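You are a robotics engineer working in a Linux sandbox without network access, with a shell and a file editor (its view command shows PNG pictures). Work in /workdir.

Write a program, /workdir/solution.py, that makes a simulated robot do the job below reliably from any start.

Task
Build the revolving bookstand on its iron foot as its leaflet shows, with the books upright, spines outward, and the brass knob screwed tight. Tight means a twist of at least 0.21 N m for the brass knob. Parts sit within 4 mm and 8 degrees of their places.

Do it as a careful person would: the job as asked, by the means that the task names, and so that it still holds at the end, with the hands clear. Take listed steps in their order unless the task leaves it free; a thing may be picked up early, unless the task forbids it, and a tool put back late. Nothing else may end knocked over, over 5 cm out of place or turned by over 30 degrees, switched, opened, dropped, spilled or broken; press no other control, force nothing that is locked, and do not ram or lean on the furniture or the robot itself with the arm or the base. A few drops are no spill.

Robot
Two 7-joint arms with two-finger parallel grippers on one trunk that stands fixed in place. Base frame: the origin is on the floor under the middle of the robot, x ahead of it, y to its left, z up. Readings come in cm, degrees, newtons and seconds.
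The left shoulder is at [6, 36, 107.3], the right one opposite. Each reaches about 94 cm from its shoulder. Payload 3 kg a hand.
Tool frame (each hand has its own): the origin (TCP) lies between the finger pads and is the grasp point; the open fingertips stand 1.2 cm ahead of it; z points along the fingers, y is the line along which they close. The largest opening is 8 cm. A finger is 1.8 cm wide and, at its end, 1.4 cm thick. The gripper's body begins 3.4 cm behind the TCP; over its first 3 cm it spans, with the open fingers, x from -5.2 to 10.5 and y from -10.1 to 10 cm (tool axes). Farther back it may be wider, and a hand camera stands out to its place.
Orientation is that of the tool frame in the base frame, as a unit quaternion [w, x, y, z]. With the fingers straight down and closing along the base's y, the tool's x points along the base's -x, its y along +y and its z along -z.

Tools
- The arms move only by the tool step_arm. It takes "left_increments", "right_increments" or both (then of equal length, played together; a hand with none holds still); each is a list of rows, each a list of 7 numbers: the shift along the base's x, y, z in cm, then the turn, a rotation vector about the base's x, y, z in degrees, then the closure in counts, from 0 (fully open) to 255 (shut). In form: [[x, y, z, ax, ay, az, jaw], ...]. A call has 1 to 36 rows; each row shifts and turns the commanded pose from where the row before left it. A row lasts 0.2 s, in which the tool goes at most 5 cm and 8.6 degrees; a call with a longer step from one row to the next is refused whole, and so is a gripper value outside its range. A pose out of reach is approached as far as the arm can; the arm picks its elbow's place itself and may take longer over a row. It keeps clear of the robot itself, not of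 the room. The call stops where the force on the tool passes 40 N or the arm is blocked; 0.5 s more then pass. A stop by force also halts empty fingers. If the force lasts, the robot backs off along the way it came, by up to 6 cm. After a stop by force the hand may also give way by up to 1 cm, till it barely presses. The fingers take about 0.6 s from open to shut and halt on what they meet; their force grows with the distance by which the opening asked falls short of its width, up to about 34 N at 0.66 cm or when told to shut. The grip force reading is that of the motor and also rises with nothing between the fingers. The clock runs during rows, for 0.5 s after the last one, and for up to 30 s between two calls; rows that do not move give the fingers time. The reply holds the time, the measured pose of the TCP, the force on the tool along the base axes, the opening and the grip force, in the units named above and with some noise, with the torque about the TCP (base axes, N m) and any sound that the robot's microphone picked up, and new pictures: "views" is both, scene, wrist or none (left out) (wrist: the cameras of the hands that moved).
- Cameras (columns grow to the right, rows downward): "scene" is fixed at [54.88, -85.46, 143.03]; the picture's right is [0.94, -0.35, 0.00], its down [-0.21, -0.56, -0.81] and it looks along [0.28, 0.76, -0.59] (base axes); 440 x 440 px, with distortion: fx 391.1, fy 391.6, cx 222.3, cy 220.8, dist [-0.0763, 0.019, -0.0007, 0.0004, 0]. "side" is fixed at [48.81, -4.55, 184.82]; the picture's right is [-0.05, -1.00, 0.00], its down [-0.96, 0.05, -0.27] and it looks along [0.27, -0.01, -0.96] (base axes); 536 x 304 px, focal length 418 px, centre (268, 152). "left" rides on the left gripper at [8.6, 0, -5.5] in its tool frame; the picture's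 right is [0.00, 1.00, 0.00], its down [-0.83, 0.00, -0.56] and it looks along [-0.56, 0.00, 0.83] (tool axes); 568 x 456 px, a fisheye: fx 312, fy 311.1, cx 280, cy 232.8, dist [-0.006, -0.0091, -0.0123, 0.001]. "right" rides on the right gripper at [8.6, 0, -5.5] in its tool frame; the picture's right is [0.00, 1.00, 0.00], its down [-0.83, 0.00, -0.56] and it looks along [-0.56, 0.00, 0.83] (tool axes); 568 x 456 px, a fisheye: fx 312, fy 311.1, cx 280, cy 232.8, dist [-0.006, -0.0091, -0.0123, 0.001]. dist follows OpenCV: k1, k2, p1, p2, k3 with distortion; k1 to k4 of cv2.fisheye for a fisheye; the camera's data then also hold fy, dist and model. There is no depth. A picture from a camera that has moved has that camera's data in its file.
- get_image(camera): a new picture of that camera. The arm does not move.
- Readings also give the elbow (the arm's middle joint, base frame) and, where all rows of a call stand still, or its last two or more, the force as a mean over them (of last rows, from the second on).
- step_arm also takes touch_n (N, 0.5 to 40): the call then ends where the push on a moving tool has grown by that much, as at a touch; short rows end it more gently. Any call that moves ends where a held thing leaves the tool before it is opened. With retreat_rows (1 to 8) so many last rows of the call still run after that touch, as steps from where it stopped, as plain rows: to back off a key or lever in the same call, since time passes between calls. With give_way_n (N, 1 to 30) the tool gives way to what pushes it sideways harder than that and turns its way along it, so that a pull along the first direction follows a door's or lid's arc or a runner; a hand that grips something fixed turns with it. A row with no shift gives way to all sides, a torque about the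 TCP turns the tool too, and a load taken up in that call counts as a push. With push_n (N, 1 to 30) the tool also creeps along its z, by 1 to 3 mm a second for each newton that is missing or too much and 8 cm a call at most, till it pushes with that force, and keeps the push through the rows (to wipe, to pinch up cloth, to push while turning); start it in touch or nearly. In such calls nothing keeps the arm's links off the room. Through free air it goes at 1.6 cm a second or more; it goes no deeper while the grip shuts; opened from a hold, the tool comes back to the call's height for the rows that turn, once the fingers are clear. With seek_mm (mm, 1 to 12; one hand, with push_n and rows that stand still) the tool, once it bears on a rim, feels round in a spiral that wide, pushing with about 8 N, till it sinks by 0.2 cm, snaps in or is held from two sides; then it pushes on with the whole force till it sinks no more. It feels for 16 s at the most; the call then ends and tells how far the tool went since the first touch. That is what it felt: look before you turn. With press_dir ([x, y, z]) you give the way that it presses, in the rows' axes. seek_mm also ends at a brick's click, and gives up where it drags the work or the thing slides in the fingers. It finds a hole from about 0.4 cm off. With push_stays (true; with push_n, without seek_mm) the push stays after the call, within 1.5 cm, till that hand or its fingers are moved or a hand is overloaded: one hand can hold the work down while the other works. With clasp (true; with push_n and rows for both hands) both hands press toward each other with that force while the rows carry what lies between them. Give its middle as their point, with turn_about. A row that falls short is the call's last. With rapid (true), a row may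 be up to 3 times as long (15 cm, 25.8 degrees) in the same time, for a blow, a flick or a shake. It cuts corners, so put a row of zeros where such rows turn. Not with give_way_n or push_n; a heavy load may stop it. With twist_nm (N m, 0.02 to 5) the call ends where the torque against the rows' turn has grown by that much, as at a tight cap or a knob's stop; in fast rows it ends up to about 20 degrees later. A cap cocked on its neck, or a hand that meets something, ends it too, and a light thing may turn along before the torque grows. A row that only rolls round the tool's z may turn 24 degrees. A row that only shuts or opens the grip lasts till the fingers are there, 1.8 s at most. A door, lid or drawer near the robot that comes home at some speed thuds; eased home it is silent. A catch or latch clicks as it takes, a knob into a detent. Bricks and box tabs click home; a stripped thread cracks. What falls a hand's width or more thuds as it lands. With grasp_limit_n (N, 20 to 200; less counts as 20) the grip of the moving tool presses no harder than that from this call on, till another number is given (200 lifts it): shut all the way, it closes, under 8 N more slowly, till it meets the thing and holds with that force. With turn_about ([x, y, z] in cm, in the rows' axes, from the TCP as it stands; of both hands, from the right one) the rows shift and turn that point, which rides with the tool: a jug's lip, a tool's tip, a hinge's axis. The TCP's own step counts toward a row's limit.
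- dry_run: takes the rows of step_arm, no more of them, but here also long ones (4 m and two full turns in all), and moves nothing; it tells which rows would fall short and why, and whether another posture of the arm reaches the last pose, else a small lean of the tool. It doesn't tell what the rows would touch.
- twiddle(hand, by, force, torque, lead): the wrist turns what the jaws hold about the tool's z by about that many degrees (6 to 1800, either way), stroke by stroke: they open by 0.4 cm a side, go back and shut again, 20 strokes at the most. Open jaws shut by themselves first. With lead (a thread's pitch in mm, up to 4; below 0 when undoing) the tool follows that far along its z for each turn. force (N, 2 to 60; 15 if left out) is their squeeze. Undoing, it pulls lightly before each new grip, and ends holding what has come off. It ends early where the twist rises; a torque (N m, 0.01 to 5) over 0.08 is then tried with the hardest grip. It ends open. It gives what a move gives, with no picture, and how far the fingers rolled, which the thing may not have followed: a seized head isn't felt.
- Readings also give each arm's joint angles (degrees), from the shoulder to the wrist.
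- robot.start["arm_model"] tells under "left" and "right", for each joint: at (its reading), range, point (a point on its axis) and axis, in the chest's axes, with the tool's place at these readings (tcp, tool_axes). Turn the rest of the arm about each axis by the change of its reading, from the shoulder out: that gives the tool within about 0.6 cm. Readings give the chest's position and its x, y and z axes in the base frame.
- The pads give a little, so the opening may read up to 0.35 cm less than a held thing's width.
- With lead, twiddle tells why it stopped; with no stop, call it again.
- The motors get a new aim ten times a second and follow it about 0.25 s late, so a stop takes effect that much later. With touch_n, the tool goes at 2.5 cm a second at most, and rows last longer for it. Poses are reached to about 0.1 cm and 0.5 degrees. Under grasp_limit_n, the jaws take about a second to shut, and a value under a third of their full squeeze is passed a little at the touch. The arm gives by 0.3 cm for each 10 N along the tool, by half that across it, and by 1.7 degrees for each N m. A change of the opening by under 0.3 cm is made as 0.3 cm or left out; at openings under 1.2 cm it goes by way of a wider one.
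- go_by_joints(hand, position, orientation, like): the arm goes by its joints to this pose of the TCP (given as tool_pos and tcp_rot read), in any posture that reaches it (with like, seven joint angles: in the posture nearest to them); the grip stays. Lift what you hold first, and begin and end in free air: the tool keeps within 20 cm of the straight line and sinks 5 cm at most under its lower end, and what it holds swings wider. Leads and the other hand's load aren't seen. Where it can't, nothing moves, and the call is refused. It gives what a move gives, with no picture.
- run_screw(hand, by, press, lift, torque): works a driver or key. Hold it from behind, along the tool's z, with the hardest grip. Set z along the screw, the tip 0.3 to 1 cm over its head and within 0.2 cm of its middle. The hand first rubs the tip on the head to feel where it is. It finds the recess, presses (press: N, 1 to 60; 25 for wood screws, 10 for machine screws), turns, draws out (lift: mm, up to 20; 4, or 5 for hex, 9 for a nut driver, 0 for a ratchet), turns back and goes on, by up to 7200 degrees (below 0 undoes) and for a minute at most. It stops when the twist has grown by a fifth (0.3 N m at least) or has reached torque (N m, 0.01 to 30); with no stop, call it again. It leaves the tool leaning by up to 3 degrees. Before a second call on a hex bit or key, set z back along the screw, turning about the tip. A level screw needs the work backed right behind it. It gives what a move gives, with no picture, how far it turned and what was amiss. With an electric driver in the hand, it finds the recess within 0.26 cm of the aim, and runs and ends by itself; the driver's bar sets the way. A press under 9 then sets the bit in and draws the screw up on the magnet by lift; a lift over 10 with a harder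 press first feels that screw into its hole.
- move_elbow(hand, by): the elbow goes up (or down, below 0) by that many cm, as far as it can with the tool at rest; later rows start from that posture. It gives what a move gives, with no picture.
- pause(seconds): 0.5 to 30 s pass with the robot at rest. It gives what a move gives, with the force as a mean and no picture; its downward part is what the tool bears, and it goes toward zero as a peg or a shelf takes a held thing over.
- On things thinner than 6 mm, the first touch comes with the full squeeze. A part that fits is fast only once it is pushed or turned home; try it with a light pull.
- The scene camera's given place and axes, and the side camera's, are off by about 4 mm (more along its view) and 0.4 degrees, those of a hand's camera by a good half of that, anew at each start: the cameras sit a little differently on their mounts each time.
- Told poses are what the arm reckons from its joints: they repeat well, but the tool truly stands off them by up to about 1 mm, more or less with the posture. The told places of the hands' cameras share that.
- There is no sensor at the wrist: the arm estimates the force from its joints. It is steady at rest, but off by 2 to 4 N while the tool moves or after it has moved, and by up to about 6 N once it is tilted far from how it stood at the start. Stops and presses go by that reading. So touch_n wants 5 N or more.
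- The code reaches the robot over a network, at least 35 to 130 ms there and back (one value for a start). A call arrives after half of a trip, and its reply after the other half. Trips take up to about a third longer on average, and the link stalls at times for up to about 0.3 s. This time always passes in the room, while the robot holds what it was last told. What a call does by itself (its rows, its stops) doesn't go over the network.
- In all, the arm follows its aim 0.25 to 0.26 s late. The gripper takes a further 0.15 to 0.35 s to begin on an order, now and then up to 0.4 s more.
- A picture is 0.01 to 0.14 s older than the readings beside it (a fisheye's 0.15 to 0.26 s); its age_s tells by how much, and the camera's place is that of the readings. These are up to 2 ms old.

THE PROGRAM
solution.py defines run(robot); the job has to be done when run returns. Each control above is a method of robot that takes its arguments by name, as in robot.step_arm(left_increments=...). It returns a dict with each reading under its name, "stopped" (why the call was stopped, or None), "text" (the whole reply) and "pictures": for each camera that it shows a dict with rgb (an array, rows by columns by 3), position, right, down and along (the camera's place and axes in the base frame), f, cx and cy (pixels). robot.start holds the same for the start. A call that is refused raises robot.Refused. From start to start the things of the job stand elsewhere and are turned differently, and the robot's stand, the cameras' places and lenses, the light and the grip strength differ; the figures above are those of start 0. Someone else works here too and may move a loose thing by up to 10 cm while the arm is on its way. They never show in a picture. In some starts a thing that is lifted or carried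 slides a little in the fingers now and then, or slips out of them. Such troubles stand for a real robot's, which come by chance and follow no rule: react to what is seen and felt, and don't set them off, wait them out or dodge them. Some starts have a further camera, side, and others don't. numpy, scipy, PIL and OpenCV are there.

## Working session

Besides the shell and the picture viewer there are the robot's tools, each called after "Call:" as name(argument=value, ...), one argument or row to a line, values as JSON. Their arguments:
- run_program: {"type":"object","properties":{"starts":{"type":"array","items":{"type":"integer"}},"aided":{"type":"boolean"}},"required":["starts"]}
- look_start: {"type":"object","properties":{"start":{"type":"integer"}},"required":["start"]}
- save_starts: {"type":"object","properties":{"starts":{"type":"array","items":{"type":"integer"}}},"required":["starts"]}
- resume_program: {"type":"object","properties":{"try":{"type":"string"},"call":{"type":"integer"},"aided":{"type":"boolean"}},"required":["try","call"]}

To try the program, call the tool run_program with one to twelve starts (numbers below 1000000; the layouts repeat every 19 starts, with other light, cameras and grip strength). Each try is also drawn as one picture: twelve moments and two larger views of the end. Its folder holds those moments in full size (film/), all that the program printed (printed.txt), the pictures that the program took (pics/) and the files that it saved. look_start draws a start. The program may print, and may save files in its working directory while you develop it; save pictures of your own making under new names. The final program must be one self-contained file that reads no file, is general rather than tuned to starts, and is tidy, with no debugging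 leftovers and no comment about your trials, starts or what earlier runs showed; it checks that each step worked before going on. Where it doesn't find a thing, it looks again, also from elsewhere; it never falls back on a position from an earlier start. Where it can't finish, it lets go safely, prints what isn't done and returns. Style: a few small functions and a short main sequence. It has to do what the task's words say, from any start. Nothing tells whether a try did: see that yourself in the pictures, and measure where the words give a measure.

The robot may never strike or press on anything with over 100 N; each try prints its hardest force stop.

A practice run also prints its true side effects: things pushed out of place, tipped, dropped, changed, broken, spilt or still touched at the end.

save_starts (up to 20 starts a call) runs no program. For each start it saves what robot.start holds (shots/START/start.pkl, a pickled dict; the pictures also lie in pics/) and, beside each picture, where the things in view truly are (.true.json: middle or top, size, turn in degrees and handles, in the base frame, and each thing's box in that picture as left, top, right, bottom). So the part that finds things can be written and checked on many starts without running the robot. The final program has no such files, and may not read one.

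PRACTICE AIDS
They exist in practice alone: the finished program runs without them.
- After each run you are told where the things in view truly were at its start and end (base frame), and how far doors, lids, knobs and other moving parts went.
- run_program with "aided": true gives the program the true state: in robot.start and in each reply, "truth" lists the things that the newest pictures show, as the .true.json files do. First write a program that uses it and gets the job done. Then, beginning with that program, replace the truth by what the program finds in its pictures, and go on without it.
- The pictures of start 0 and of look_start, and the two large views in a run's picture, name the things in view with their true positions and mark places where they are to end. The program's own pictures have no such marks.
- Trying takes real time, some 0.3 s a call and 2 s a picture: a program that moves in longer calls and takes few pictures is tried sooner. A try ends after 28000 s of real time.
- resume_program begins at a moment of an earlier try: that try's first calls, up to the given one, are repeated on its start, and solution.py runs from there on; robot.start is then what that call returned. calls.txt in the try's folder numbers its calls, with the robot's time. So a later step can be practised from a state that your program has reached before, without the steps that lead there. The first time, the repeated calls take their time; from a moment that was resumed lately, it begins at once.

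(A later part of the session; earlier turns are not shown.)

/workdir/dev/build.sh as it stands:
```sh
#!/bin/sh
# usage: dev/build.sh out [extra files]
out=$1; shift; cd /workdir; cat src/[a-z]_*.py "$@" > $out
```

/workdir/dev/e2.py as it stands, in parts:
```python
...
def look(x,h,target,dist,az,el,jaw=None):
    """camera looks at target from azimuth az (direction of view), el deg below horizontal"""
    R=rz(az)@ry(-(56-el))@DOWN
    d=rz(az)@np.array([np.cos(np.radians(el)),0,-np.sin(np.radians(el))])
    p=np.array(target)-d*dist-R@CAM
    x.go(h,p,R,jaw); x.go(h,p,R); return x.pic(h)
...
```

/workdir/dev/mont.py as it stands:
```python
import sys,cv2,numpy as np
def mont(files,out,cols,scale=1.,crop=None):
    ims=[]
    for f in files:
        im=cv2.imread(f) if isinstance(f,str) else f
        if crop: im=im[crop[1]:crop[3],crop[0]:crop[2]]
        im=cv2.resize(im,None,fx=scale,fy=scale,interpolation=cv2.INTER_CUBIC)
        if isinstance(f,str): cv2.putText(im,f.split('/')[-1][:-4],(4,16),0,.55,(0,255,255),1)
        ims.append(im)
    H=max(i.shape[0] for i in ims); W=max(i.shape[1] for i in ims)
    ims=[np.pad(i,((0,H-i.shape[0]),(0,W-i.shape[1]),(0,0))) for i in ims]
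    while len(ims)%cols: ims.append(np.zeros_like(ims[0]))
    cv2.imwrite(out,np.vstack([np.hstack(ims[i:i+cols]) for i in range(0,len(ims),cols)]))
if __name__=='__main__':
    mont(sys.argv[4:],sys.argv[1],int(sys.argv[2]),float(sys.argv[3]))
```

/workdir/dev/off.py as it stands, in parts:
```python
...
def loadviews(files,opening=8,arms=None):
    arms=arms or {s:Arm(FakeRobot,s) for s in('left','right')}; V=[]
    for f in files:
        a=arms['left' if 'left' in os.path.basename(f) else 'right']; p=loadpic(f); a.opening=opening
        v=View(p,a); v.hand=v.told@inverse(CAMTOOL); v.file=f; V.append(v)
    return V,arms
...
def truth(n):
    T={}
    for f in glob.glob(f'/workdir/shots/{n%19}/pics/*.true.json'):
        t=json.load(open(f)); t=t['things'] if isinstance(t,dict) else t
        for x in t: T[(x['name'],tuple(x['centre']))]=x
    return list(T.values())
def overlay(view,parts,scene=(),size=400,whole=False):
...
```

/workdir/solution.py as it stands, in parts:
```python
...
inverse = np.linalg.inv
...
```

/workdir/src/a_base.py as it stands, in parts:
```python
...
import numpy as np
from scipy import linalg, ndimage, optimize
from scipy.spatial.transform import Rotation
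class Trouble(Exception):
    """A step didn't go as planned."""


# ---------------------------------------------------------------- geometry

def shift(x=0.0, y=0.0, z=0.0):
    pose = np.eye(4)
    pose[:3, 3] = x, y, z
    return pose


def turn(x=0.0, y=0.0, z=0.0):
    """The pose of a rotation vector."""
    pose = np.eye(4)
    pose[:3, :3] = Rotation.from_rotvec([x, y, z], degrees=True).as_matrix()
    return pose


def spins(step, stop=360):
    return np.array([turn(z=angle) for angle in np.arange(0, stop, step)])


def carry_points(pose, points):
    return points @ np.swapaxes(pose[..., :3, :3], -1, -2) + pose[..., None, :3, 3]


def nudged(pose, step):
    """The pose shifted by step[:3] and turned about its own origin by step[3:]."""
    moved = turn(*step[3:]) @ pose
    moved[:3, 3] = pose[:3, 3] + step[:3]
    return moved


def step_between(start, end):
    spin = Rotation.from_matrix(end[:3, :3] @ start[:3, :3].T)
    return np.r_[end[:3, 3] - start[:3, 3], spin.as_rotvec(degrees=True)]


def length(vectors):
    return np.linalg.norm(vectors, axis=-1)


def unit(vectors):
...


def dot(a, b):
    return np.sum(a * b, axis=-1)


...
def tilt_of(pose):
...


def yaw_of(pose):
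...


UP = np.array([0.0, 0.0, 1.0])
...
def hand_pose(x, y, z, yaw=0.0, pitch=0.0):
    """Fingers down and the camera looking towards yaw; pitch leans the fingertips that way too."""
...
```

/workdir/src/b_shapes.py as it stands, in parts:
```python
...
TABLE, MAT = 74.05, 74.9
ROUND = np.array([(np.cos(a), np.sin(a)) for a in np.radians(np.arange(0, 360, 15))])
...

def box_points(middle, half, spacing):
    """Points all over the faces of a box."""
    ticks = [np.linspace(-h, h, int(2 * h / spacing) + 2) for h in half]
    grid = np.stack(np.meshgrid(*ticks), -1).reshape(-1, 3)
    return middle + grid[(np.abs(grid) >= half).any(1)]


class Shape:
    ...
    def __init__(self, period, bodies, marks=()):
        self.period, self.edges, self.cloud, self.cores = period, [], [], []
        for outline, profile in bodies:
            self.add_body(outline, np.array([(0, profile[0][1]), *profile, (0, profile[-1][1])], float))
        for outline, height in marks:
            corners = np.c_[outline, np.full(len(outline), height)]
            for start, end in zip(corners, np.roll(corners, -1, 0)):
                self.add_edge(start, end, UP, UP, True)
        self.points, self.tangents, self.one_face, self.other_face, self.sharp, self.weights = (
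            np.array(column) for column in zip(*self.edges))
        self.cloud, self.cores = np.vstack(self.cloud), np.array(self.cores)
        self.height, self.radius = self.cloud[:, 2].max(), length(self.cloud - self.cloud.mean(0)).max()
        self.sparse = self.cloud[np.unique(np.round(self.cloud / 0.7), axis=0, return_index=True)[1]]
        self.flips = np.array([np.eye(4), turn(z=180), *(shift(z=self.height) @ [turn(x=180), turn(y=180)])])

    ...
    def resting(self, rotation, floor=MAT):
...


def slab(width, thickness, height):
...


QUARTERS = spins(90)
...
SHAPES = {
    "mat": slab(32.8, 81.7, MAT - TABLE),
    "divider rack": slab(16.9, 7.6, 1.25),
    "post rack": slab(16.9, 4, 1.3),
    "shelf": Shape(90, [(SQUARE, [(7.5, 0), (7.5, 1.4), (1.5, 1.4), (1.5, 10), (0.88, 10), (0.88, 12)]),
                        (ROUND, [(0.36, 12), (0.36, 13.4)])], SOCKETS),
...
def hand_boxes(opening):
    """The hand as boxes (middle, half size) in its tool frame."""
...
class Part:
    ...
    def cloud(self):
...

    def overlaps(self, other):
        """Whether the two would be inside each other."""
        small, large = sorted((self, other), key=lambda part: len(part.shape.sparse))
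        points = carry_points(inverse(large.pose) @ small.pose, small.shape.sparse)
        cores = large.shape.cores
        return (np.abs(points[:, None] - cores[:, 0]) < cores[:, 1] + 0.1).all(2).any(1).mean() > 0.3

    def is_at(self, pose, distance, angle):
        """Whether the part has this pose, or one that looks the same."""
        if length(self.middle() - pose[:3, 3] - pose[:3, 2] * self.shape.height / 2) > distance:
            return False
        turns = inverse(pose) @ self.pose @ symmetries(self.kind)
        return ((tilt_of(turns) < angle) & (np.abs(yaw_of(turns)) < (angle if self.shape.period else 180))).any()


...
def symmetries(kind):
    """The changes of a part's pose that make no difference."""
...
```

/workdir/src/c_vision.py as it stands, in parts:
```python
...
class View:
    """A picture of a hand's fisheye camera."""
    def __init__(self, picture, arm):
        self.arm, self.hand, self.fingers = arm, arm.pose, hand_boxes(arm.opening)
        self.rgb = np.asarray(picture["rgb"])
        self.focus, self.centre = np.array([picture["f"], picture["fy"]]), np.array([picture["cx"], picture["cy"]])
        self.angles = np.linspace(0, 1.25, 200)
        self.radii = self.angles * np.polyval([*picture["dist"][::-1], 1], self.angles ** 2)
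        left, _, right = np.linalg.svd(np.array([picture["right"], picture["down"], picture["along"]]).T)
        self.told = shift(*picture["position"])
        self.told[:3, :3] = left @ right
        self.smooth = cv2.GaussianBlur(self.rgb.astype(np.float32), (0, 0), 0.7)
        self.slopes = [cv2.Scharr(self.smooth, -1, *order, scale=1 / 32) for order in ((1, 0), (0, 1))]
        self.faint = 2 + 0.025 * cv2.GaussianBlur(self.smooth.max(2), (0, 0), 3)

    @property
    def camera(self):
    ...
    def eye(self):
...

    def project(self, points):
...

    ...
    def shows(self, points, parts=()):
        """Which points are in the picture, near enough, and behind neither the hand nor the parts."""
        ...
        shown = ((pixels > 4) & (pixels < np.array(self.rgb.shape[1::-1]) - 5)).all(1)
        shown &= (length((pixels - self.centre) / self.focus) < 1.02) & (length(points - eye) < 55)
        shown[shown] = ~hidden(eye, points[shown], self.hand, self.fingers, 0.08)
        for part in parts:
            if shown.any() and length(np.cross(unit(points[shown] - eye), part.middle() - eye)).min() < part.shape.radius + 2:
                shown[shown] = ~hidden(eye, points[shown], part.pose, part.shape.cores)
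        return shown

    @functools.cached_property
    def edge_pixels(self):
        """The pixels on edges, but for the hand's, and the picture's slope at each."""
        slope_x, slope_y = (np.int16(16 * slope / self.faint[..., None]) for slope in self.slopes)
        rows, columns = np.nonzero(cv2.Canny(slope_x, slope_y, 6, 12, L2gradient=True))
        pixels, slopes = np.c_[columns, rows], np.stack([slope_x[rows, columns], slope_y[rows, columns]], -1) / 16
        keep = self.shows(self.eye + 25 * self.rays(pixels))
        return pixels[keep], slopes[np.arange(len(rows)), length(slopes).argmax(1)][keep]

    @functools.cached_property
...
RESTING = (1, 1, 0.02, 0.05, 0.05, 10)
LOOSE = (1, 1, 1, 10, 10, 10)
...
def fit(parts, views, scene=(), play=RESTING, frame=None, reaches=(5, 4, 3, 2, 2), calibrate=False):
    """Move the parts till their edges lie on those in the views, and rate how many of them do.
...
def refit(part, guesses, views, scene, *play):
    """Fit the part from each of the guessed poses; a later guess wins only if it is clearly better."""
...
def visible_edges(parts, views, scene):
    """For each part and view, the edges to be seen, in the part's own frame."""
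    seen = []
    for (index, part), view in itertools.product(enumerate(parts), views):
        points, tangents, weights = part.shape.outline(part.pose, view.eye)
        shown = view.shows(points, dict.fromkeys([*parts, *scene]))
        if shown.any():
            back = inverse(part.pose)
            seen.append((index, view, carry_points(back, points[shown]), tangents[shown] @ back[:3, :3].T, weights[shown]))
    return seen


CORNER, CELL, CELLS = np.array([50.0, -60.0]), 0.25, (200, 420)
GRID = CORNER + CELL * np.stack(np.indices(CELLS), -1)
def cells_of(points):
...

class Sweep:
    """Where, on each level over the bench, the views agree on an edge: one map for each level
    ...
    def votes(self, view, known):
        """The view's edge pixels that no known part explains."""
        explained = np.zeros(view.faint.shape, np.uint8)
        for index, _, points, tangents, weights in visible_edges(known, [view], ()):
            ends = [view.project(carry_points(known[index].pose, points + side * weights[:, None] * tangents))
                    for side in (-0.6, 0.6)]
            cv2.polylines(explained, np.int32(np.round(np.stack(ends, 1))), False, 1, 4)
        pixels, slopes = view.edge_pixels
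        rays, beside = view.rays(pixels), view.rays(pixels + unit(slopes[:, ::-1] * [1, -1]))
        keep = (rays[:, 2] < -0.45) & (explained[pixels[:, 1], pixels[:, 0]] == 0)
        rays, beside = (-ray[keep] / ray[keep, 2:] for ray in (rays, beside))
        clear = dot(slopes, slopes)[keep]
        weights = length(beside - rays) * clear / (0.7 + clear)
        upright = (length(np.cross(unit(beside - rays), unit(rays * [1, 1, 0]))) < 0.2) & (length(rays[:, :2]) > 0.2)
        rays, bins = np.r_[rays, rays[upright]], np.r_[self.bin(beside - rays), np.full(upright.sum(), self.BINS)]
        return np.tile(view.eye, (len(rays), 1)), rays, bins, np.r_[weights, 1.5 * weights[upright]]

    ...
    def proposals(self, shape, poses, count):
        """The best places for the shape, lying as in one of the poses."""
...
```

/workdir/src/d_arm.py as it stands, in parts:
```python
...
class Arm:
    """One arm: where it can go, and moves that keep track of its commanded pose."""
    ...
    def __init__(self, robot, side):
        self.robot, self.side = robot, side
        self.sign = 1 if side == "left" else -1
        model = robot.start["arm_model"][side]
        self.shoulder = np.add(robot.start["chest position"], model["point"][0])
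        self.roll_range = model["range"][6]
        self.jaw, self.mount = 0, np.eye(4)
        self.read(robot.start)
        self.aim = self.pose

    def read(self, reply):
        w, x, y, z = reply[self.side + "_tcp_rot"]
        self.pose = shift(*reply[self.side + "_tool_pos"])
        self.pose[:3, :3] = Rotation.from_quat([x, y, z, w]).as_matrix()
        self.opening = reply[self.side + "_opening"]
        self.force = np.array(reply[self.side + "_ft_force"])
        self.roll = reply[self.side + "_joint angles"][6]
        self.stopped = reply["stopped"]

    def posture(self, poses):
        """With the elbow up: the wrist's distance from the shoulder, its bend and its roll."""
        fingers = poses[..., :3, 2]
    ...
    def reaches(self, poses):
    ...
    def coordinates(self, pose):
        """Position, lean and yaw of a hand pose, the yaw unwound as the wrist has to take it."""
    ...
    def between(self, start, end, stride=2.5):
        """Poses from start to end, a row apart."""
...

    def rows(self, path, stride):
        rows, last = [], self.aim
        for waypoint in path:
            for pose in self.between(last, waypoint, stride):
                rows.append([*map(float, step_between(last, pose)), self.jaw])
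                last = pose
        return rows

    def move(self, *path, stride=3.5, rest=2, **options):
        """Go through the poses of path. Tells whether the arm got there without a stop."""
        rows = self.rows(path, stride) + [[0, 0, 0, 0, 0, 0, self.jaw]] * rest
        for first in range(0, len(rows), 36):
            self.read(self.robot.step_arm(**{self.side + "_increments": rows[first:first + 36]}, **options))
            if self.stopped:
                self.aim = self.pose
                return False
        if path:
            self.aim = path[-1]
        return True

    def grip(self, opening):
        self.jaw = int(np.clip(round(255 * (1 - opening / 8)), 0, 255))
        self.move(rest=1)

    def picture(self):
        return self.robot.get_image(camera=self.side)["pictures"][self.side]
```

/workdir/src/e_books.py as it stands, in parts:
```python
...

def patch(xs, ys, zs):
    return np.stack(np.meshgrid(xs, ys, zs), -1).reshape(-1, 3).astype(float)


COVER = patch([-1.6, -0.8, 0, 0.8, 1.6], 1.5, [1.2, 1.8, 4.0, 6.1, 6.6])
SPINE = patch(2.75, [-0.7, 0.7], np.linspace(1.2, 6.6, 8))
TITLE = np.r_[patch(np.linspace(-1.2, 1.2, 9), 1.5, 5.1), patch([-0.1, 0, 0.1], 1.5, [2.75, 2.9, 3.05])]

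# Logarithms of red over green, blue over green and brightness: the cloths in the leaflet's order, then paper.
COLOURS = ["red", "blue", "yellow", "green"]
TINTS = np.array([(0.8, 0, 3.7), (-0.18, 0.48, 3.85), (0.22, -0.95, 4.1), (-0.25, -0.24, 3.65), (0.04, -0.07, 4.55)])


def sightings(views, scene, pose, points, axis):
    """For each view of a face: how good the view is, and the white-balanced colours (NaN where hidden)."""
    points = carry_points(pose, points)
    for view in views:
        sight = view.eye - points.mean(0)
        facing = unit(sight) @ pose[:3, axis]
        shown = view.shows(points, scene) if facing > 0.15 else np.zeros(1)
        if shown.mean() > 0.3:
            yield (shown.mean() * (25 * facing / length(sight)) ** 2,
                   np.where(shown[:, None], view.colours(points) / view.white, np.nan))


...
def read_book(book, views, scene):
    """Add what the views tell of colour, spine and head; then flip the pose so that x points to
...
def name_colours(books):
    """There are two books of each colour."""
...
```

```bash
cd /workdir && python3 - <<'EOF'
p='/workdir/src/b_shapes.py'; s=open(p).read()
s=s.replace("slab(32.8, 81.7,","slab(32.8, 81.9,")
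s=s.replace('''        self.sparse = self.cloud[np.unique(np.round(self.cloud / 0.7), axis=0, return_index=True)[1]]
''','''        self.sparse = self.cloud[np.unique(np.round(self.cloud / 0.6), axis=0, return_index=True)[1]]
        self.inner = np.vstack([middle + patch(*(np.linspace(-h, h, int(4 * h) + 4)[1:-1] for h in half))
                                for middle, half in self.cores])
''')
s=s.replace('''def box_points(middle, half, spacing):
    """Points all over the faces of a box."""
    ticks = [np.linspace(-h, h, int(2 * h / spacing) + 2) for h in half]
    grid = np.stack(np.meshgrid(*ticks), -1).reshape(-1, 3)
    return middle + grid[(np.abs(grid) >= half).any(1)]
''','''def patch(xs, ys, zs):
    return np.stack(np.meshgrid(xs, ys, zs), -1).reshape(-1, 3).astype(float)


def box_points(middle, half, spacing):
    """Points all over the faces of a box."""
    grid = patch(*(np.linspace(-h, h, int(2 * h / spacing) + 2) for h in half))
    return middle + grid[(np.abs(grid) >= half).any(1)]


def inside(points, boxes, margin=0.0):
    return (np.abs(points[..., None, :] - boxes[:, 0]) < boxes[:, 1] + margin).all(-1).any(-1)
''')
a=s.index("        small, large = "); b=s.index("    def is_at")
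s=s[:a]+'''        small, large = sorted((self, other), key=lambda part: len(part.shape.inner))
        return inside(carry_points(inverse(large.pose) @ small.pose, small.shape.inner), large.shape.cores).mean() > 0.25

'''+s[b:]
open(p,'w').write(s)
p='/workdir/src/e_books.py'; s=open(p).read()
s=s.replace('''def patch(xs, ys, zs):
    return np.stack(np.meshgrid(xs, ys, zs), -1).reshape(-1, 3).astype(float)


''','')
open(p,'w').write(s)
EOF
cat > src/f_find.py <<'EOF'


# ---------------------------------------------------------------- finding the parts

COUNTS = {"shelf": 1, "top": 1, "foot": 1, "mat": 1, "divider rack": 1, "post rack": 1,
          "book": 8, "divider": 4, "post": 4, "knob": 1}
FIXTURES = ("mat", "divider rack", "post rack")
SIDES = {"book": [turn(x=90), turn(y=90)], "divider": [turn(x=90), turn(y=90)], "post": [turn(x=90)],
         "knob": [turn(x=16), turn(x=90), turn(x=103)], "shelf": [turn(x=115)], "top": [turn(x=180)]}
SURE, LIKELY, POSSIBLE = 0.48, 0.36, 0.28


def headings(shape, side):
    """The side turned every way about the vertical that looks different."""
    period = shape.period if abs(side[2, 2]) > 0.999 or shape.period == 180 else 360
    return spins(min(30 / shape.radius, 20), period or 1) @ side


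def standing(kind):
    """Poses of a part that stands on the bench."""
    shape = SHAPES[kind]
    if kind == "mat":
        return [shift(z=TABLE) @ turn(z=yaw) for yaw in np.arange(-5, 5, 0.7)]
    return [shift(z=floor) @ way for way in headings(shape, np.eye(4)) for floor in (MAT, TABLE)[:1 + (kind == "knob")]]


def lying(kind):
    """Poses of a part that lies flat, on the bench or on another part."""
    shape = SHAPES[kind]
    return [shape.resting(way, MAT + height) for side in [np.eye(4), *SIDES.get(kind, [])]
            for way in headings(shape, side) for height in (-0.85, 0, 1, 3.4, 7.6, 12.8)]


def leaning(kind):
    """Poses of a part at any slant."""
    shape = SHAPES[kind]
    step, steepest = min(55 / shape.radius, 20), 45 if kind in ("shelf", "top", "foot") else 91
    sides = [turn(x=tilt) @ roll for tilt in np.arange(step, steepest + 30 * (not shape.period), step)
             for roll in spins(15, shape.period or 1)]
    return [shape.resting(yaw @ side, MAT + height) for side in sides for yaw in spins(step) for height in (0, 3.4)]


class Search:
    """Makes out the parts in a set of views. Ghosts are finds that have proved wrong."""

    def __init__(self, views, ghosts=(), flat=False):
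        self.views, self.ghosts, self.flat, self.found, self.candidates = views, ghosts, flat, [], []

    def missing(self, kind):
        return COUNTS[kind] - sum(part.kind == kind for part in self.found)

    def settle(self, part, scene):
        """Fit a part as resting where it is put, unless it clearly tilts or lies at another height."""
        others = [other for other in scene if other is not part]
        fit([part], self.views, others)
        if not self.flat and part.kind not in FIXTURES and part.support > 0.12:
            loose = Part(part.kind, part.pose)
            fit([loose], self.views, others, LOOSE)
            if loose.support > part.support + 0.04:
                part.pose, part.support = loose.pose, loose.support

    def consider(self, candidates, scene, least):
        """Take the best candidates, as far as they are wanted and have room."""
        for part in candidates:
            self.settle(part, scene)
        self.candidates = sorted(self.candidates + candidates, key=lambda part: -part.support)
        for part in self.candidates:
            if (part.support > least and self.missing(part.kind) and not any(map(part.overlaps, self.found))
                    and not any(ghost.kind == part.kind and part.is_at(ghost.pose, 1, 15) for ghost in self.ghosts)):
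                self.found.append(part)

    def seek(self, stances, kinds, least=SURE):
        sweep, known = None, None
        for kind in filter(self.missing, kinds):
            if known != len(self.found):
                sweep, known = Sweep(self.views, self.found), len(self.found)
            poses = sweep.proposals(SHAPES[kind], stances(kind), 2 * self.missing(kind) + 8)
            self.consider([Part(kind, pose) for pose in poses], self.found, least)


def calibrate(views):
    """Fit the cameras' mounts on the large parts that stand on the mat, and return those."""
    search = Search(views, flat=True)
    for kinds in (("shelf", "top", "foot"), ("book",)):
        search.seek(standing, kinds, POSSIBLE)
        for _ in range(2):
            fit(search.found, views, reaches=(6, 5, 4, 3, 2, 2), calibrate=True)
    return search.found
EOF
cat > dev/t9.py <<'EOF'
from off import *
def files(s): return [f for f in sorted(glob.glob(f'/workdir/runs/0[12][290]_start{s}/pics/*.png')) if '/000_' not in f]
for n in map(int,sys.argv[1:]):
  V,arms=loadviews(files(n)); T=truth(n); t0=time.time(); old=calibrate(V); S=Search(V)
  S.consider(old,old,SURE); S.seek(standing,FIXTURES,LIKELY)
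  S.consider([Part(k,r.pose@shift(x,0,z)@turn(z=90)) for k,z in(('divider',.2),('post',.5)) for r in S.found if r.kind==k+' rack' for x in(-6.45,-2.15,2.15,6.45)],S.found,LIKELY)
  S.seek(standing,COUNTS); S.seek(lying,COUNTS); S.seek(leaning,COUNTS); S.consider([],[],POSSIBLE)
  line=[]
  for kind in COUNTS:
    got=[q for q in S.found if q.kind==kind]; rest=[q.support for q in S.candidates if q.kind==kind and not any(q.overlaps(o) for o in S.found)]
    bad=sum(min([np.hypot(*(q.middle()-x['centre'])[:2]) for q in got]+[9])>.3 for x in T if kind in x['name'])
    line.append('%s%s %.2f|%.2f'%(kind[:3],' MISSING' if S.missing(kind) else ' BAD' if bad else '',min([q.support for q in got]+[1]),max(rest+[0])))
  print(n,'%.0fs'%(time.time()-t0),*line,[(q.kind[:3],round(tilt_of(q.pose)),q.pose[2,3].round(2).item()) for q in S.found if tilt_of(q.pose)>.5 or q.kind=='knob'],flush=True)
EOF
cd dev && export OMP_NUM_THREADS=1 && (python3 t9.py 57 59 62 64 >/tmp/o1 2>&1 & python3 t9.py 68 70 73 74 > /tmp/o2 2>&1; wait); cat /tmp/o1 /tmp/o2
```

```text
57 21s she 0.75|0.00 top 0.73|0.00 foo 0.70|0.00 mat 0.74|0.00 div 0.61|0.21 pos 0.63|0.28 boo 0.58|0.00 div 0.68|0.00 pos 0.47|0.00 kno 0.42|0.40 [('top', 1, 74.8), ('kno', 16, 74.45)]
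59 14s she 0.74|0.00 top 0.74|0.00 foo 0.69|0.00 mat 0.77|0.00 div 0.65|0.40 pos 0.69|0.30 boo 0.53|0.00 div 0.63|0.00 pos 0.47|0.00 kno 0.59|0.26 [('kno', 0, 74.91)]
62 15s she 0.75|0.00 top 0.76|0.00 foo 0.74|0.00 mat 0.79|0.00 div 0.65|0.24 pos 0.68|0.36 boo 0.61|0.00 div 0.61|0.00 pos 0.50|0.00 kno 0.60|0.27 [('kno', 0, 74.03)]
64 15s she 0.75|0.00 top 0.74|0.00 foo 0.73|0.00 mat 0.74|0.00 div 0.66|0.20 pos 0.62|0.28 boo 0.63|0.00 div 0.63|0.00 pos 0.57|0.00 kno 0.59|0.30 [('kno', 0, 74.86)]
68 16s she 0.74|0.00 top 0.67|0.00 foo 0.69|0.00 mat 0.72|0.00 div 0.64|0.00 pos 0.53|0.27 boo 0.57|0.00 div 0.73|0.00 pos 0.50|0.00 kno 0.63|0.21 [('pos', 1, 75.1), ('kno', 0, 74.91)]
70 25s she 0.71|0.00 top 0.78|0.00 foo 0.70|0.00 mat 0.76|0.00 div 0.48|0.22 pos 0.38|0.36 boo 0.56|0.00 div 0.55|0.26 pos BAD 0.48|0.47 kno 0.53|0.27 [('kno', 0, 74.01), ('pos', 90, 74.64), ('pos', 90, 74.65), ('pos', 90, 75.09)]
73 15s she 0.75|0.00 top 0.75|0.00 foo 0.73|0.00 mat 0.78|0.00 div 0.63|0.00 pos 0.64|0.32 boo 0.59|0.00 div 0.64|0.00 pos 0.49|0.00 kno 0.52|0.29 [('kno', 0, 74.02)]
74 16s she 0.66|0.00 top 0.66|0.00 foo 0.67|0.00 mat 0.68|0.00 div 0.61|0.00 pos 0.58|0.23 boo 0.58|0.00 div 0.62|0.00 pos 0.55|0.00 kno 0.56|0.28 [('top', 1, 74.85), ('pos', 1, 75.21), ('kno', 0, 74.9)]
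```

```bash
cd /workdir && cat > dev/t11.py <<'EOF'
from off import *
def files(s): return [f for f in sorted(glob.glob(f'/workdir/runs/0[12][290]_start{s}/pics/*.png')) if '/000_' not in f]
n=70
V,arms=loadviews(files(n)); old=calibrate(V); S=Search(V)
S.consider(old,old,SURE); S.seek(standing,FIXTURES,LIKELY)
for q in S.candidates:
    if 'rack' in q.kind: print(q.kind,q.pose[:3,3],'%.1f %.2f'%(yaw_of(q.pose),q.support))
r=[q for q in S.found if q.kind=='post rack']
mont([i for i in (overlay(v,r,S.found,330) for v in V) if i is not None],'/workdir/v/a.png',4)
EOF
cd dev && python3 t11.py
```

```text
divider rack [ 81.49 -43.82  74.95] 0.3 0.48
divider rack [81.55 29.42 74.87] -0.1 0.46
post rack [81.55 27.6  74.86] 179.8 0.38
divider rack [ 82.95 -43.79  74.98] 0.2 0.38
post rack [ 81.53 -56.46  74.88] 0.0 0.36
divider rack [83.28 29.4  74.88] -0.1 0.36
divider rack [79.24 29.41 74.88] -0.2 0.36
divider rack [ 80.06 -43.81  74.97] 0.0 0.36
post rack [ 88.1  -56.48  74.88] -0.3 0.35
divider rack [ 84.55 -43.79  74.97] 0.2 0.32
post rack [83.29 27.55 74.88] 179.4 0.28
post rack [79.19 27.6  74.87] -0.2 0.28
post rack [81.45 23.55 74.88] 0.1 0.25
divider rack [ 83.47 -36.26  74.93] -0.5 0.22
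post rack [83.78 23.53 74.88] 179.6 0.22
post rack [79.28 23.55 74.88] 0.3 0.22
divider rack [ 81.76 -36.25  74.94] -0.4 0.21
post rack [ 78.66 -52.44  74.89] -179.9 0.21
post rack [85.87 23.54 74.88] 179.6 0.19
divider rack [ 88.33 -36.28  74.93] -0.3 0.18
```

View /workdir/v/a.png

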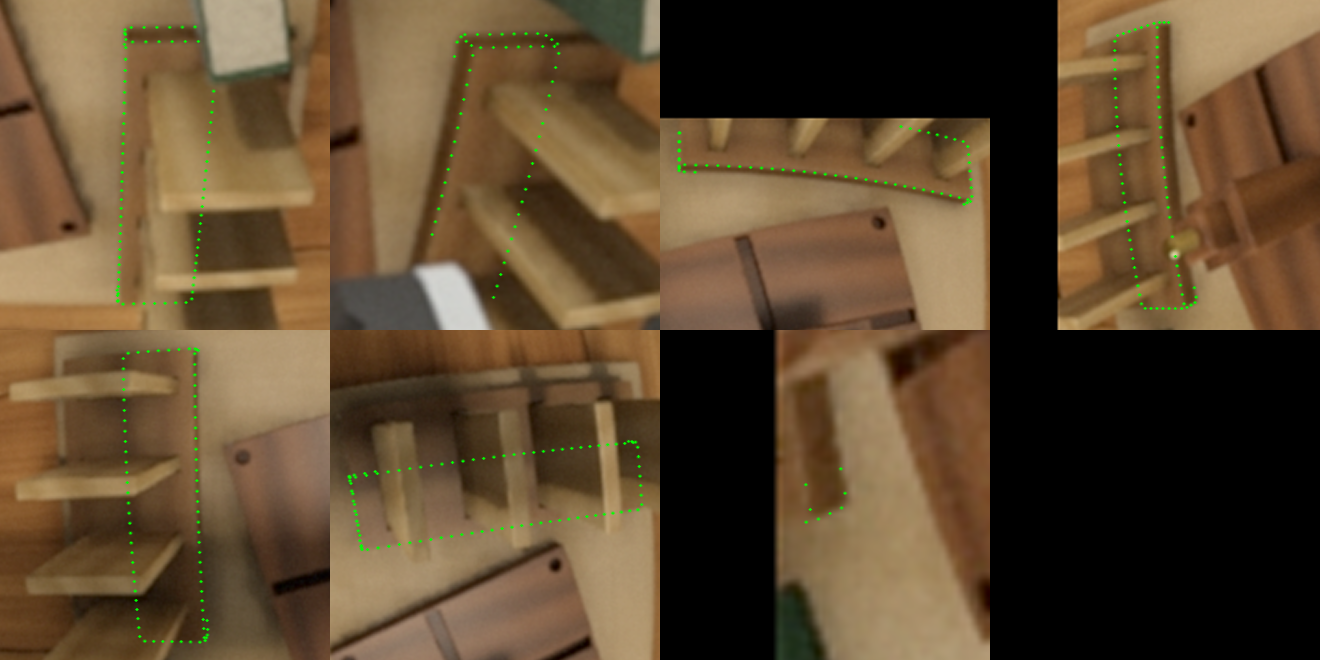

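```bash
cd /workdir && python3 - <<'EOF'
p='/workdir/src/c_vision.py'; s=open(p).read()
a=s.index("        explained = np.zeros(view.faint.shape"); b=s.index("        pixels, slopes = view.edge_pixels")
s=s[:a]+"        view.explain(known)\n"+s[b:]
s=s.replace("(explained[pixels[:, 1], pixels[:, 0]] == 0)","view.unexplained(pixels)")
s=s.replace('''        self.faint = 2 + 0.025 * cv2.GaussianBlur(self.smooth.max(2), (0, 0), 3)
''','''        self.faint = 2 + 0.025 * cv2.GaussianBlur(self.smooth.max(2), (0, 0), 3)
        self.explained = np.zeros(self.faint.shape, np.uint8)
''')
s=s.replace('''    @functools.cached_property
    def edge_pixels(self):''','''    def explain(self, parts):
        """Mark the edges of these parts, so that they don't count for any other."""
        self.explained[:] = 0
        for index, _, points, tangents, weights in visible_edges(parts, [self], ()):
            ends = [self.project(carry_points(parts[index].pose, points + side * weights[:, None] * tangents))
                    for side in (-0.6, 0.6)]
            cv2.polylines(self.explained, np.int32(np.round(np.stack(ends, 1))), False, 1, 3)

    def unexplained(self, pixels):
        return self.explained[tuple(np.round(pixels).astype(int).T[::-1])] == 0

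    @functools.cached_property
    def edge_pixels(self):''')
s=s.replace('''        shown = view.shows(points, dict.fromkeys([*parts, *scene]))
''','''        shown = view.shows(points, dict.fromkeys([*parts, *scene]))
        shown[shown] = view.unexplained(view.project(points[shown]))
''')
open(p,'w').write(s)
p='/workdir/src/f_find.py'; s=open(p).read()
s=s.replace('''

def calibrate(views):''','''
    def seek_rack(self, kind):
        """Find a rack together with the parts in it."""
        groups = []
        for pose in Sweep(self.views, self.found).proposals(SHAPES[kind], standing(kind), 8):
            rack = Part(kind, pose)
            fit([rack], self.views, self.found)
            groups.append([rack, *rack_parts(rack)])
            fit(groups[-1], self.views, self.found)
        group = max(groups, key=lambda group: sum(part.support for part in group), default=[])
        self.consider(group, self.found + group, POSSIBLE)


def rack_parts(rack):
    """The parts as they would stand in a full rack."""
    kind, lift = ("divider", 0.2) if rack.kind == "divider rack" else ("post", 0.5)
    return [Part(kind, rack.pose @ shift(x, 0, lift) @ turn(z=90)) for x in (-6.45, -2.15, 2.15, 6.45)]


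def calibrate(views):''')
s=s.replace('''    return search.found
''','''    for view in views:
        view.explain([])
    return search.found
''')
s=s.replace('''        for _ in range(2):
            fit(search.found, views, reaches=(6, 5, 4, 3, 2, 2), calibrate=True)
    for view in views:
        view.explain([])
''','''        for view in views:
            view.explain([])
        for _ in range(2):
            fit(search.found, views, reaches=(6, 5, 4, 3, 2, 2), calibrate=True)
''')
open(p,'w').write(s)

p='/workdir/src/d_arm.py'; s=open(p).read()
s=s.replace('''        self.jaw, self.mount = 0, np.eye(4)
''','''        self.jaw, self.mount, self.load, self.hold = 0, np.eye(4), None, None
''')
s=s.replace('''        self.stopped = reply["stopped"]
''','''        self.stopped = reply["stopped"]
        if self.load:
            self.load.pose = self.pose @ self.hold
''')
a=s.index("    def rows(self, path, stride):")
s=s[:a]+'''    def rows(self, path, stride):
        rows, last = [], self.aim
        for waypoint in path:
            for pose in [*self.between(last, waypoint, stride), waypoint]:
                rows.append([*map(float, step_between(last, pose)), self.jaw])
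                last = pose
        return rows

    def move(self, *path, stride=3.5, **options):
        """Go through the poses of path. Tells whether the arm got there."""
        rows = self.rows(path, stride) + [[0, 0, 0, 0, 0, 0, self.jaw]]
        for first in range(0, len(rows), 36):
            self.read(self.robot.step_arm(**{self.side + "_increments": rows[first:first + 36]}, **options))
            if self.stopped:
                break
        self.aim = path[-1] if path else self.aim
        off = length(step_between(self.pose, self.aim).reshape(2, 3))
        if self.stopped or (off > (0.12, 0.7)).any():
            self.aim = self.pose
        if self.load and self.opening < 0.3:
            lost, self.load = self.load, None
            raise Slip(lost)
        return not self.stopped and (off < (0.7, 3)).all()

    def go(self, *path, **options):
        if not self.move(*path, **options) and (self.stopped or not self.move(path[-1], **options)):
            raise Trouble(f"the {self.side} arm didn't get through ({self.stopped or 'out of reach'})")

    def grip(self, opening):
        self.jaw = int(np.clip(round(255 * (1 - opening / 8)), 0, 255))
        self.move()

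    def view(self):
        return View(self.robot.get_image(camera=self.side)["pictures"][self.side], self)
'''
open(p,'w').write(s)
p='/workdir/src/a_base.py'; s=open(p).read()
s=s.replace('''    """A step didn't go as planned."""
''','''    """A step didn't go as planned."""


class Slip(Trouble):
    def __init__(self, part):
        super().__init__(f"the {part} slipped out of the fingers")
        self.part = part
''')
open(p,'w').write(s)
EOF
cat > src/g_plan.py <<'EOF'


# ---------------------------------------------------------------- planning

# Where a part may be held: the point between the pads, whether they close along its x rather than
# its y, its width there, the hand's leans relative to it, and what speaks against that hold.
SLIGHT, ANY = range(-30, 31, 15), range(-180, 180, 15)
HOLDS = {
    "foot": [((0, 0, 3.7), False, 1.2, SLIGHT, 0)],
    "shelf": [((0, 0, 11.55), False, 1.76, SLIGHT, 0), ((0, 0, 8.5), False, 3, ANY, 3)],
    "top": [((0, 0, 2.4), False, 4, SLIGHT, 0)],
    "knob": [((0, 0, 1.35), False, 3, [0], 0), ((0, 0, 1.1), False, 3, ANY, 1)],
    "divider": [((0, 0, 9.4), False, 0.8, SLIGHT, 0), ((0, 0, 8.6), True, 5.6, ANY, 1), ((0, 0, 4.75), True, 5.6, ANY, 1)],
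    "post": [((0, 0, 9.0), False, 1.2, ANY, 0), ((0, 0, 4.8), False, 1.2, ANY, 1)],
    "book": [((2.45, 0, 7), False, 3, [0], 0), ((0, 0, 6.4), False, 3, SLIGHT, 0.5)]
    + [((x, 0, z), False, 3, ANY, 1) for x in (-1.7, 1.7) for z in (1.1, 3.8, 6.5)]
    + [((0, 0, z), True, 5.5, ANY, 1) for z in (1.1, 3.8, 6.5)],
}
GAP, BACKED = 1.3, shift(z=-3.5)
Grasps = collections.namedtuple("Grasps", "poses widths costs final")
Goal = collections.namedtuple("Goal", "poses entry relief cost spin place", defaults=(0, 0, None))
Plan = collections.namedtuple("Plan", "cost part arm grasp width pose goal")


@functools.cache
def hand_cloud(opening):
    boxes = hand_boxes(opening)
    return np.float32(np.vstack([box_points(*box, spacing) for box, spacing in zip(boxes, [0.9, 1, 0.9, 2] + [0.6] * 6)]))


@functools.cache
def grasps_of(kind):
    """The hand's poses in the part's frame. Only those of the first hold serve to put it in its place."""
    shape, found = SHAPES[kind], []
    for index, (point, crosswise, width, leans, cost) in enumerate(HOLDS[kind]):
        for yaw, lean in itertools.product((0, 180) if kind == "book" else (0,), leans):
            grasp = hand_pose(*point, yaw + 90 * crosswise, lean)
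            if not inside(carry_points(inverse(grasp), shape.sparse), hand_boxes(width + GAP)[:4], 0.3).any():
                found.append((grasp, width, cost, index == 0))
    return Grasps(*map(np.array, zip(*found)))


class Relief:
    """The height of the bench and of all that is on it, widened by a margin."""

    def __init__(self, clouds, margin=0.25):
        points = np.vstack(clouds)
        heights = np.where(GRID[..., 0] > max(96, points[:, 0].max() + 2), 110, TABLE)
        np.maximum.at(heights, cells_of(points), points[:, 2])
        size = 2 * round(margin / CELL) + 1
        self.heights = cv2.dilate(heights, cv2.getStructuringElement(cv2.MORPH_ELLIPSE, (size, size)))

    def clearance(self, poses, cloud):
        gaps = [np.zeros(0)]
        for first in range(0, len(poses), 200):
            points = carry_points(np.float32(poses[first:first + 200]), cloud)
            gaps.append((points[..., 2] - self.heights[cells_of(points)]).min(1))
        return np.concatenate(gaps)


def raised(hands, width, relief):
    """The hands lifted till they clear the relief, and by how much."""
    lifts = np.maximum(0.13 - relief.clearance(hands, hand_cloud(width + GAP)), 0)
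    return hands + lifts[:, None, None] * (shift(z=1) - np.eye(4)), lifts


def rate(arm, goal, grasps, wanted):
    """For each pose of the goal and each wanted grasp, how awkward that is for the arm (inf: impossible)."""
    hands = goal.poses[:, None] @ grasps.poses
    lean, skew = 180 - tilt_of(hands), np.abs(hands[..., 2, 1])
    costs = goal.cost + grasps.costs + lean / 15 + 8 * skew + np.maximum(-arm.sign * hands[..., 1, 3], 0) / 15
    fine = (lean < 62) & (skew < 0.55) & wanted
    if goal.place:
        fine &= grasps.final
        if goal.entry[:2].any():
            outward = unit(hands[..., :2, 0]) @ unit(goal.entry[:2])
            fine, costs = fine & (outward > 0.3), costs + 3 * (1 - outward)
    for moved in (hands, hands @ BACKED, shift(*goal.entry) @ hands):
        fine[fine] = arm.reaches(moved[fine])
    for width in set(grasps.widths):
        these = fine & (grasps.widths == width)
        clear, lifts = raised(hands[these], width, goal.relief)
        reserve = 0 if goal.place else 1.22 * np.abs(clear[:, 2, 2]) + 0.9 * np.abs(clear[:, 2, 0]) - 0.2
        costs[these] += 1.5 * lifts
        fine[these] = lifts <= reserve
        if goal.entry[:2].any():
            these &= fine
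            fine[these] = goal.relief.clearance(shift(*goal.entry) @ hands[these], hand_cloud(width)) > 0.5
    return np.where(fine, costs, np.inf)


class Options:
    """The cheapest way to hold a part at each of some goals, for each arm and grasp."""

    def __init__(self, arms, kind, goals, wanted):
        grasps, variants = grasps_of(kind), symmetries(kind)
        self.goals, self.costs = goals, np.full((len(goals), len(arms), len(grasps.poses)), np.inf)
        self.poses = np.zeros(self.costs.shape + (4, 4))
        for (g, goal), (a, arm) in itertools.product(enumerate(goals), enumerate(arms)):
            poses = (goal.poses[:, None] @ variants).reshape(-1, 4, 4)
            costs = rate(arm, goal._replace(poses=poses), grasps, np.broadcast_to(wanted, self.costs.shape[1:])[a])
            self.costs[g, a], self.poses[g, a] = costs.min(0), poses[costs.argmin(0)]


def plan_move(arms, part, relief, goals, stations, luck):
    """The first hop of the cheapest way to bring the part to one of the goals, if need be by
    putting it down at stations and taking it anew. luck varies the choice."""
    grasps = grasps_of(part.kind)
    start = Options(arms, part.kind, [Goal(part.pose[None], UP, relief)], True)
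    taking = start.costs[0] + luck(start.costs[0].shape)
    ends = Options(arms, part.kind, goals + stations, bool(stations) | np.isfinite(taking))
    costs = ends.costs.copy()
    for _ in range(3 if stations else 0):
        onward = (ends.costs[len(goals):] + costs.min(0)).min((1, 2))
        costs[len(goals):] = ends.costs[len(goals):] + onward[:, None, None] + 10
    costs += taking + luck((len(costs), 1, 1))
    if not np.isfinite(costs).any():
        return None
    end, arm, grasp = np.unravel_index(costs.argmin(), costs.shape)
    variant = inverse(part.pose) @ start.poses[0, arm, grasp]
    return Plan(costs.min(), part, arms[arm], variant @ grasps.poses[grasp], grasps.widths[grasp],
                ends.poses[end, arm, grasp] @ inverse(variant), ends.goals[end])


def plan_route(arm, end, relief):
    """Poses that take the hand and its load to end: up, across and down. A load goes round things
    rather than over them, and stays away from the table's edge."""
    start, cloud, vias = arm.aim, hand_cloud(round(arm.opening, 1)), [np.zeros(3)]
    if arm.load:
        cloud = np.float32(np.r_[cloud, carry_points(arm.hold, arm.load.shape.sparse)])
        vias += [(start[:3, 3] - end[:3, 3]) * share + (x, y, 0) for share in (-0.3, 0, 0.3)
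                 for x in range(-12, 13, 4) for y in (-8, 0, 8)]
    straight = arm.between(start, end, 1)
    middle, routes = straight[(len(straight) - 1) // 2], []
    for via in vias:
        path = [start, shift(*via[:2]) @ middle, end] if np.any(via) else [start, end]
        poses = np.vstack([arm.between(one, other, 1.2) for one, other in zip(path, path[1:])])
        needs = poses[:, 2, 3] - relief.clearance(poses, cloud) + (0.8 if arm.load else 1.5)
        height = max(needs.max(), end[2, 3], start[2, 3])
        poses[:, 2, 3] = height
        cost = height + 0.1 * len(poses) + 0.5 * max(62 - poses[:, 0, 3].min(), 0) + 20 * (~arm.reaches(poses)).any()
        routes.append((cost + 0.5 * np.any(via), [shift(z=height - pose[2, 3]) @ pose for pose in path]))
    return min(routes, key=lambda route: route[0])[1]
EOF
cat > src/h_bench.py <<'EOF'


# ---------------------------------------------------------------- the leaflet

# A part's place on the shelf (the shelf's own: on the foot), where it comes in from, and how deep it sinks.
Place = collections.namedtuple("Place", "kind colour pose entry depth")
STEPS = [[Place("shelf", None, shift(z=2), (0, 0, 3.9), 3.1)],
         [Place("divider", None, bay @ shift(4.475, 1.095, 0.4), (1.2, 0, 1.8), 1.0) for bay in QUARTERS],
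         [Place("post", None, bay @ shift(6.6, -6.6, 0.5), (0.9, -0.9, 1.7), 0.9) for bay in QUARTERS],
         *[[Place("book", colour, QUARTERS[COLOURS.index(colour)] @ shift(4.45, side, 1.4), (5, 0, 0.3), 0)]
           for colour in ("blue", "red", "green", "yellow") for side in (-1.08, -4.2)],
         [Place("top", None, shift(z=10), (0, 0, 4.2), 2.0)],
         [Place("knob", None, shift(z=12.17), (0, 0, 2.2), 1.25)]]
PLACES = [place for step in STEPS for place in step]
STICKING_OUT = shift(x=1.7)
SWEEP_RADIUS = 11.3

VIEWPOINTS = {"left": [(62, 24, 0), (67, 6, 0), (73, 8, -90), (77, -3, -180), (80, 20, -180), (71, 26, -100)],
              "right": [(64, -37, 0), (69, -19, 0), (75, -17, 90), (75, -15, 180), (82, -33, 180), (69, -39, 100)]}


# ---------------------------------------------------------------- the bench

class Bench:
    """What the robot knows of the parts, and how it learns more."""

    def __init__(self, robot):
        self.robot, self.arms = robot, [Arm(robot, side) for side in ("left", "right")]
        self.parts, self.ghosts, self.surveyed, self.tight = [], [], False, False
        self.setbacks, self.random = 0, np.random.default_rng(1)

    def all(self, *kinds):
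        return [part for part in self.parts if part.kind in kinds]

    def one(self, kind):
        if not self.all(kind):
            raise Trouble(f"can't find the {kind}")
        return self.all(kind)[0]

    def luck(self, size):
        """Noise for the planner, so that it doesn't repeat what has just failed."""
        return self.random.uniform(0, min(1.5 * self.setbacks, 12), size)

    # ------------------------------------------------------------ the stand

    def base(self, place):
        return self.one("foot" if place.kind == "shelf" else "shelf")

    def occupant(self, place):
        if not self.all("foot" if place.kind == "shelf" else "shelf"):
            return None
        pose, parts = self.base(place).pose @ place.pose, self.all(place.kind)
        if place.kind == "shelf":
            return next((part for part in parts if length(part.pose[:3, 3] - pose[:3, 3]) < 0.5), None)
        return next((part for part in parts if part.colour == place.colour and part.is_at(pose, 0.38, 7)), None)

    def placed(self):
        return [part for part in map(self.occupant, PLACES) if part]

    def riders(self):
        """The parts that rest on the shelf."""
        if not self.occupant(PLACES[0]):
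            return []
        back = inverse(self.one("shelf").pose)
        stand = np.array([[(0, 0, 9), (8, 8, 7.5)]])
        return [part for part in self.parts if part.kind != "shelf" and inside(carry_points(back, part.middle()[None]), stand)]

    def follow_shelf(self, views, spread=()):
        """Fit the shelf anew, and take along what rests on it."""
        shelf, riders = self.one("shelf"), self.riders()
        before = shelf.pose
        refit(shelf, [before @ turn(z=angle) for angle in (0, *spread)], views, self.parts)
        for part in riders:
            part.pose = shelf.pose @ inverse(before) @ part.pose
        return shelf.support

    def name_bays(self):
        """Of the shelf's four like poses, take the one that has the most books in their bays."""
        shelf, counts = self.one("shelf"), []
        poses = shelf.pose @ QUARTERS
        for shelf.pose in poses:
            counts.append(len(self.placed()))
        shelf.pose = poses[np.argmax(counts)]

    # ------------------------------------------------------------ moving about

    def relief(self, without=(), margin=0.25):
        return Relief([part.cloud() for part in self.parts if part not in without] or [np.zeros((1, 3))], margin)

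    def park(self, arm):
        home = hand_pose(48, 48 * arm.sign, 105)
        if length(arm.aim[:3, 3] - home[:3, 3]) > 2:
            arm.go(*plan_route(arm, home, self.relief(margin=1)))

    def travel(self, arm, end, alone=True):
        """Bring the hand to end, gently where it comes down among the parts."""
        for other in self.arms:
            if alone and other is not arm:
                self.park(other)
        route = plan_route(arm, end, self.relief([arm.load], 0.75))
        near = shift(z=min(route[-1][2, 3] - end[2, 3], 4)) @ end
        arm.go(*route, near, stride=2.2 if arm.load else 3.5)
        if near[2, 3] > end[2, 3] + 0.1:
            arm.go(end, touch_n=10)

    # ------------------------------------------------------------ looking

    def tour(self, scatter):
        """Pictures of the whole bench, from viewpoints that are scattered by so much."""
        views = []
        for arm in self.arms:
            self.park(arm)
        for arm in self.arms:
            arm.jaw = 0
            for viewpoint in VIEWPOINTS[arm.side]:
                x, y, yaw = viewpoint + scatter * self.random.uniform((-6, -7, -20), (1, 7, 20))
                pose = hand_pose(x, y, 100, yaw, -15)
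                if arm.reaches(pose):
                    arm.go(pose)
                    views.append(arm.view())
            self.park(arm)
        return views

    def survey(self):
        """Look over the bench till all the parts are found."""
        views = []
        for scatter in (self.setbacks > 1, 1, 1):
            views += self.tour(scatter)
            if self.recognise(views):
                break
        self.surveyed = True

    def recognise(self, views):
        for view in views:
            view.explain([])
        if not self.all("shelf"):
            self.parts += [part for part in calibrate(views) if not any(map(part.overlaps, self.parts))]
        elif self.occupant(PLACES[0]):
            self.follow_shelf(views, range(-42, 45, 6))
        search = Search(views, self.ghosts)
        if self.occupant(PLACES[-2]):
            search.found = [part for part in self.placed() if part.kind != "knob"]
        search.consider([part for part in self.parts if part not in search.found], self.parts, LIKELY)
        self.parts = search.found
        for kind in filter(search.missing, ("divider rack", "post rack")):
            search.seek_rack(kind)
        search.seek(standing, ("shelf", "top", "foot", "mat"))
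        search.consider([part for part in self.expected() if search.missing(part.kind)], self.parts, LIKELY)
        for stances in (standing, lying, leaning):
            search.seek(stances, COUNTS)
        search.consider([], [], POSSIBLE)
        for book in self.all("book"):
            read_book(book, views, self.parts)
        if self.all("book") and self.all("shelf"):
            name_colours(self.all("book"))
            self.name_bays()
        return not any(map(search.missing, COUNTS))

    def expected(self):
        """Parts as they would stand in the racks and on the stand."""
        parts = [part for rack in self.all("divider rack", "post rack") for part in rack_parts(rack)]
        for place in PLACES:
            if self.all("foot") and self.all("shelf"):
                parts += [Part(place.kind, self.base(place).pose @ place.pose @ shift(z=lift))
                          for lift in (0, place.depth) if place.depth or not lift]
        return [part for part in parts if not any(map(part.overlaps, self.parts))]

    def confirm(self, arm, part, play=RESTING):
        """Look at a part from where the hand is, and correct its pose."""
        view, before = arm.view(), part.pose
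        if part in self.riders():
            self.follow_shelf([view])
            before = part.pose
        refit(part, [before], [view], self.parts, play)
        if part.support < SURE:
            guesses = [nudged(before, np.r_[x, y, 0, 0, 0, 0]) for x in (0, -0.4, 0.4) for y in (0, -0.4, 0.4)]
            refit(part, guesses, [view], self.parts, play)
        if part.support < POSSIBLE and part.seen > 6:
            self.ghosts.append(Part(part.kind, before))
            raise Trouble(f"the {part} isn't where it was expected")
        return view
EOF
cat > src/i_hands.py <<'EOF'


# ---------------------------------------------------------------- handling

IN_HAND = (0.1, 0.03, 0.06, 0.3, 1, 0.5)
SLID = (0.5, 0.03, 0.5, 0.3, 8, 0.5)
ROCKING = (0.05, 0.05, 0.1, 3, 3, 2)


def pick(bench, plan):
    """Take hold of the part, after a last look. Tells whether it was still as the plan had it."""
    arm, part, before, colour = plan.arm, plan.part, plan.part.pose, plan.part.colour
    relief = bench.relief([part])
    arm.grip(plan.width + GAP)
    bench.travel(arm, raised(part.pose @ plan.grasp[None], plan.width, relief)[0][0] @ BACKED)
    view = bench.confirm(arm, part)
    if part.kind == "book":
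        read_book(part, [view], bench.parts)
        name_colours(bench.all("book"))
    if part.colour != colour or not part.is_at(before, 1, 10):
        return False
    hand = raised(part.pose @ plan.grasp[None], plan.width, relief)[0][0]
    arm.move(hand @ BACKED, hand, touch_n=8)
    if length(arm.pose[:3, 3] - hand[:3, 3]) > 0.45:
        raise Trouble(f"the fingers met something on their way to the {part}")
    arm.grip(0)
    if not -0.5 < arm.opening - plan.width < 0.3:
        raise Trouble(f"the fingers missed the {part}")
    arm.load, arm.hold, arm.source = part, inverse(arm.pose) @ part.pose, part.pose
    return True


def look_at_load(bench, arm):
    """Find out how the load sits in the fingers."""
    view, part = arm.view(), arm.load
    before = part.pose
    refit(part, [before], [view], bench.parts, IN_HAND, arm.pose)
    if part.support < SURE:
        slid = Part(part.kind, before)
        refit(slid, [arm.pose @ shift(z=down) @ turn(y=swing) @ arm.hold for down in (0, 0.4, 0.8) for swing in (0, -5, 5)],
              [view], [other for other in bench.parts if other is not part], SLID, arm.pose)
        if slid.support > part.support + 0.1:
            part.pose = slid.pose
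    arm.hold = inverse(arm.pose) @ part.pose
    return view


def carry(bench, arm, pose):
    """Lift the load clear, and take it to the pose."""
    arm.go(nudged(arm.aim, np.r_[1.7 * (arm.load.pose[:3, 2] if tilt_of(arm.load.pose) < 15 else UP), 0, 0, 0]), stride=1)
    look_at_load(bench, arm)
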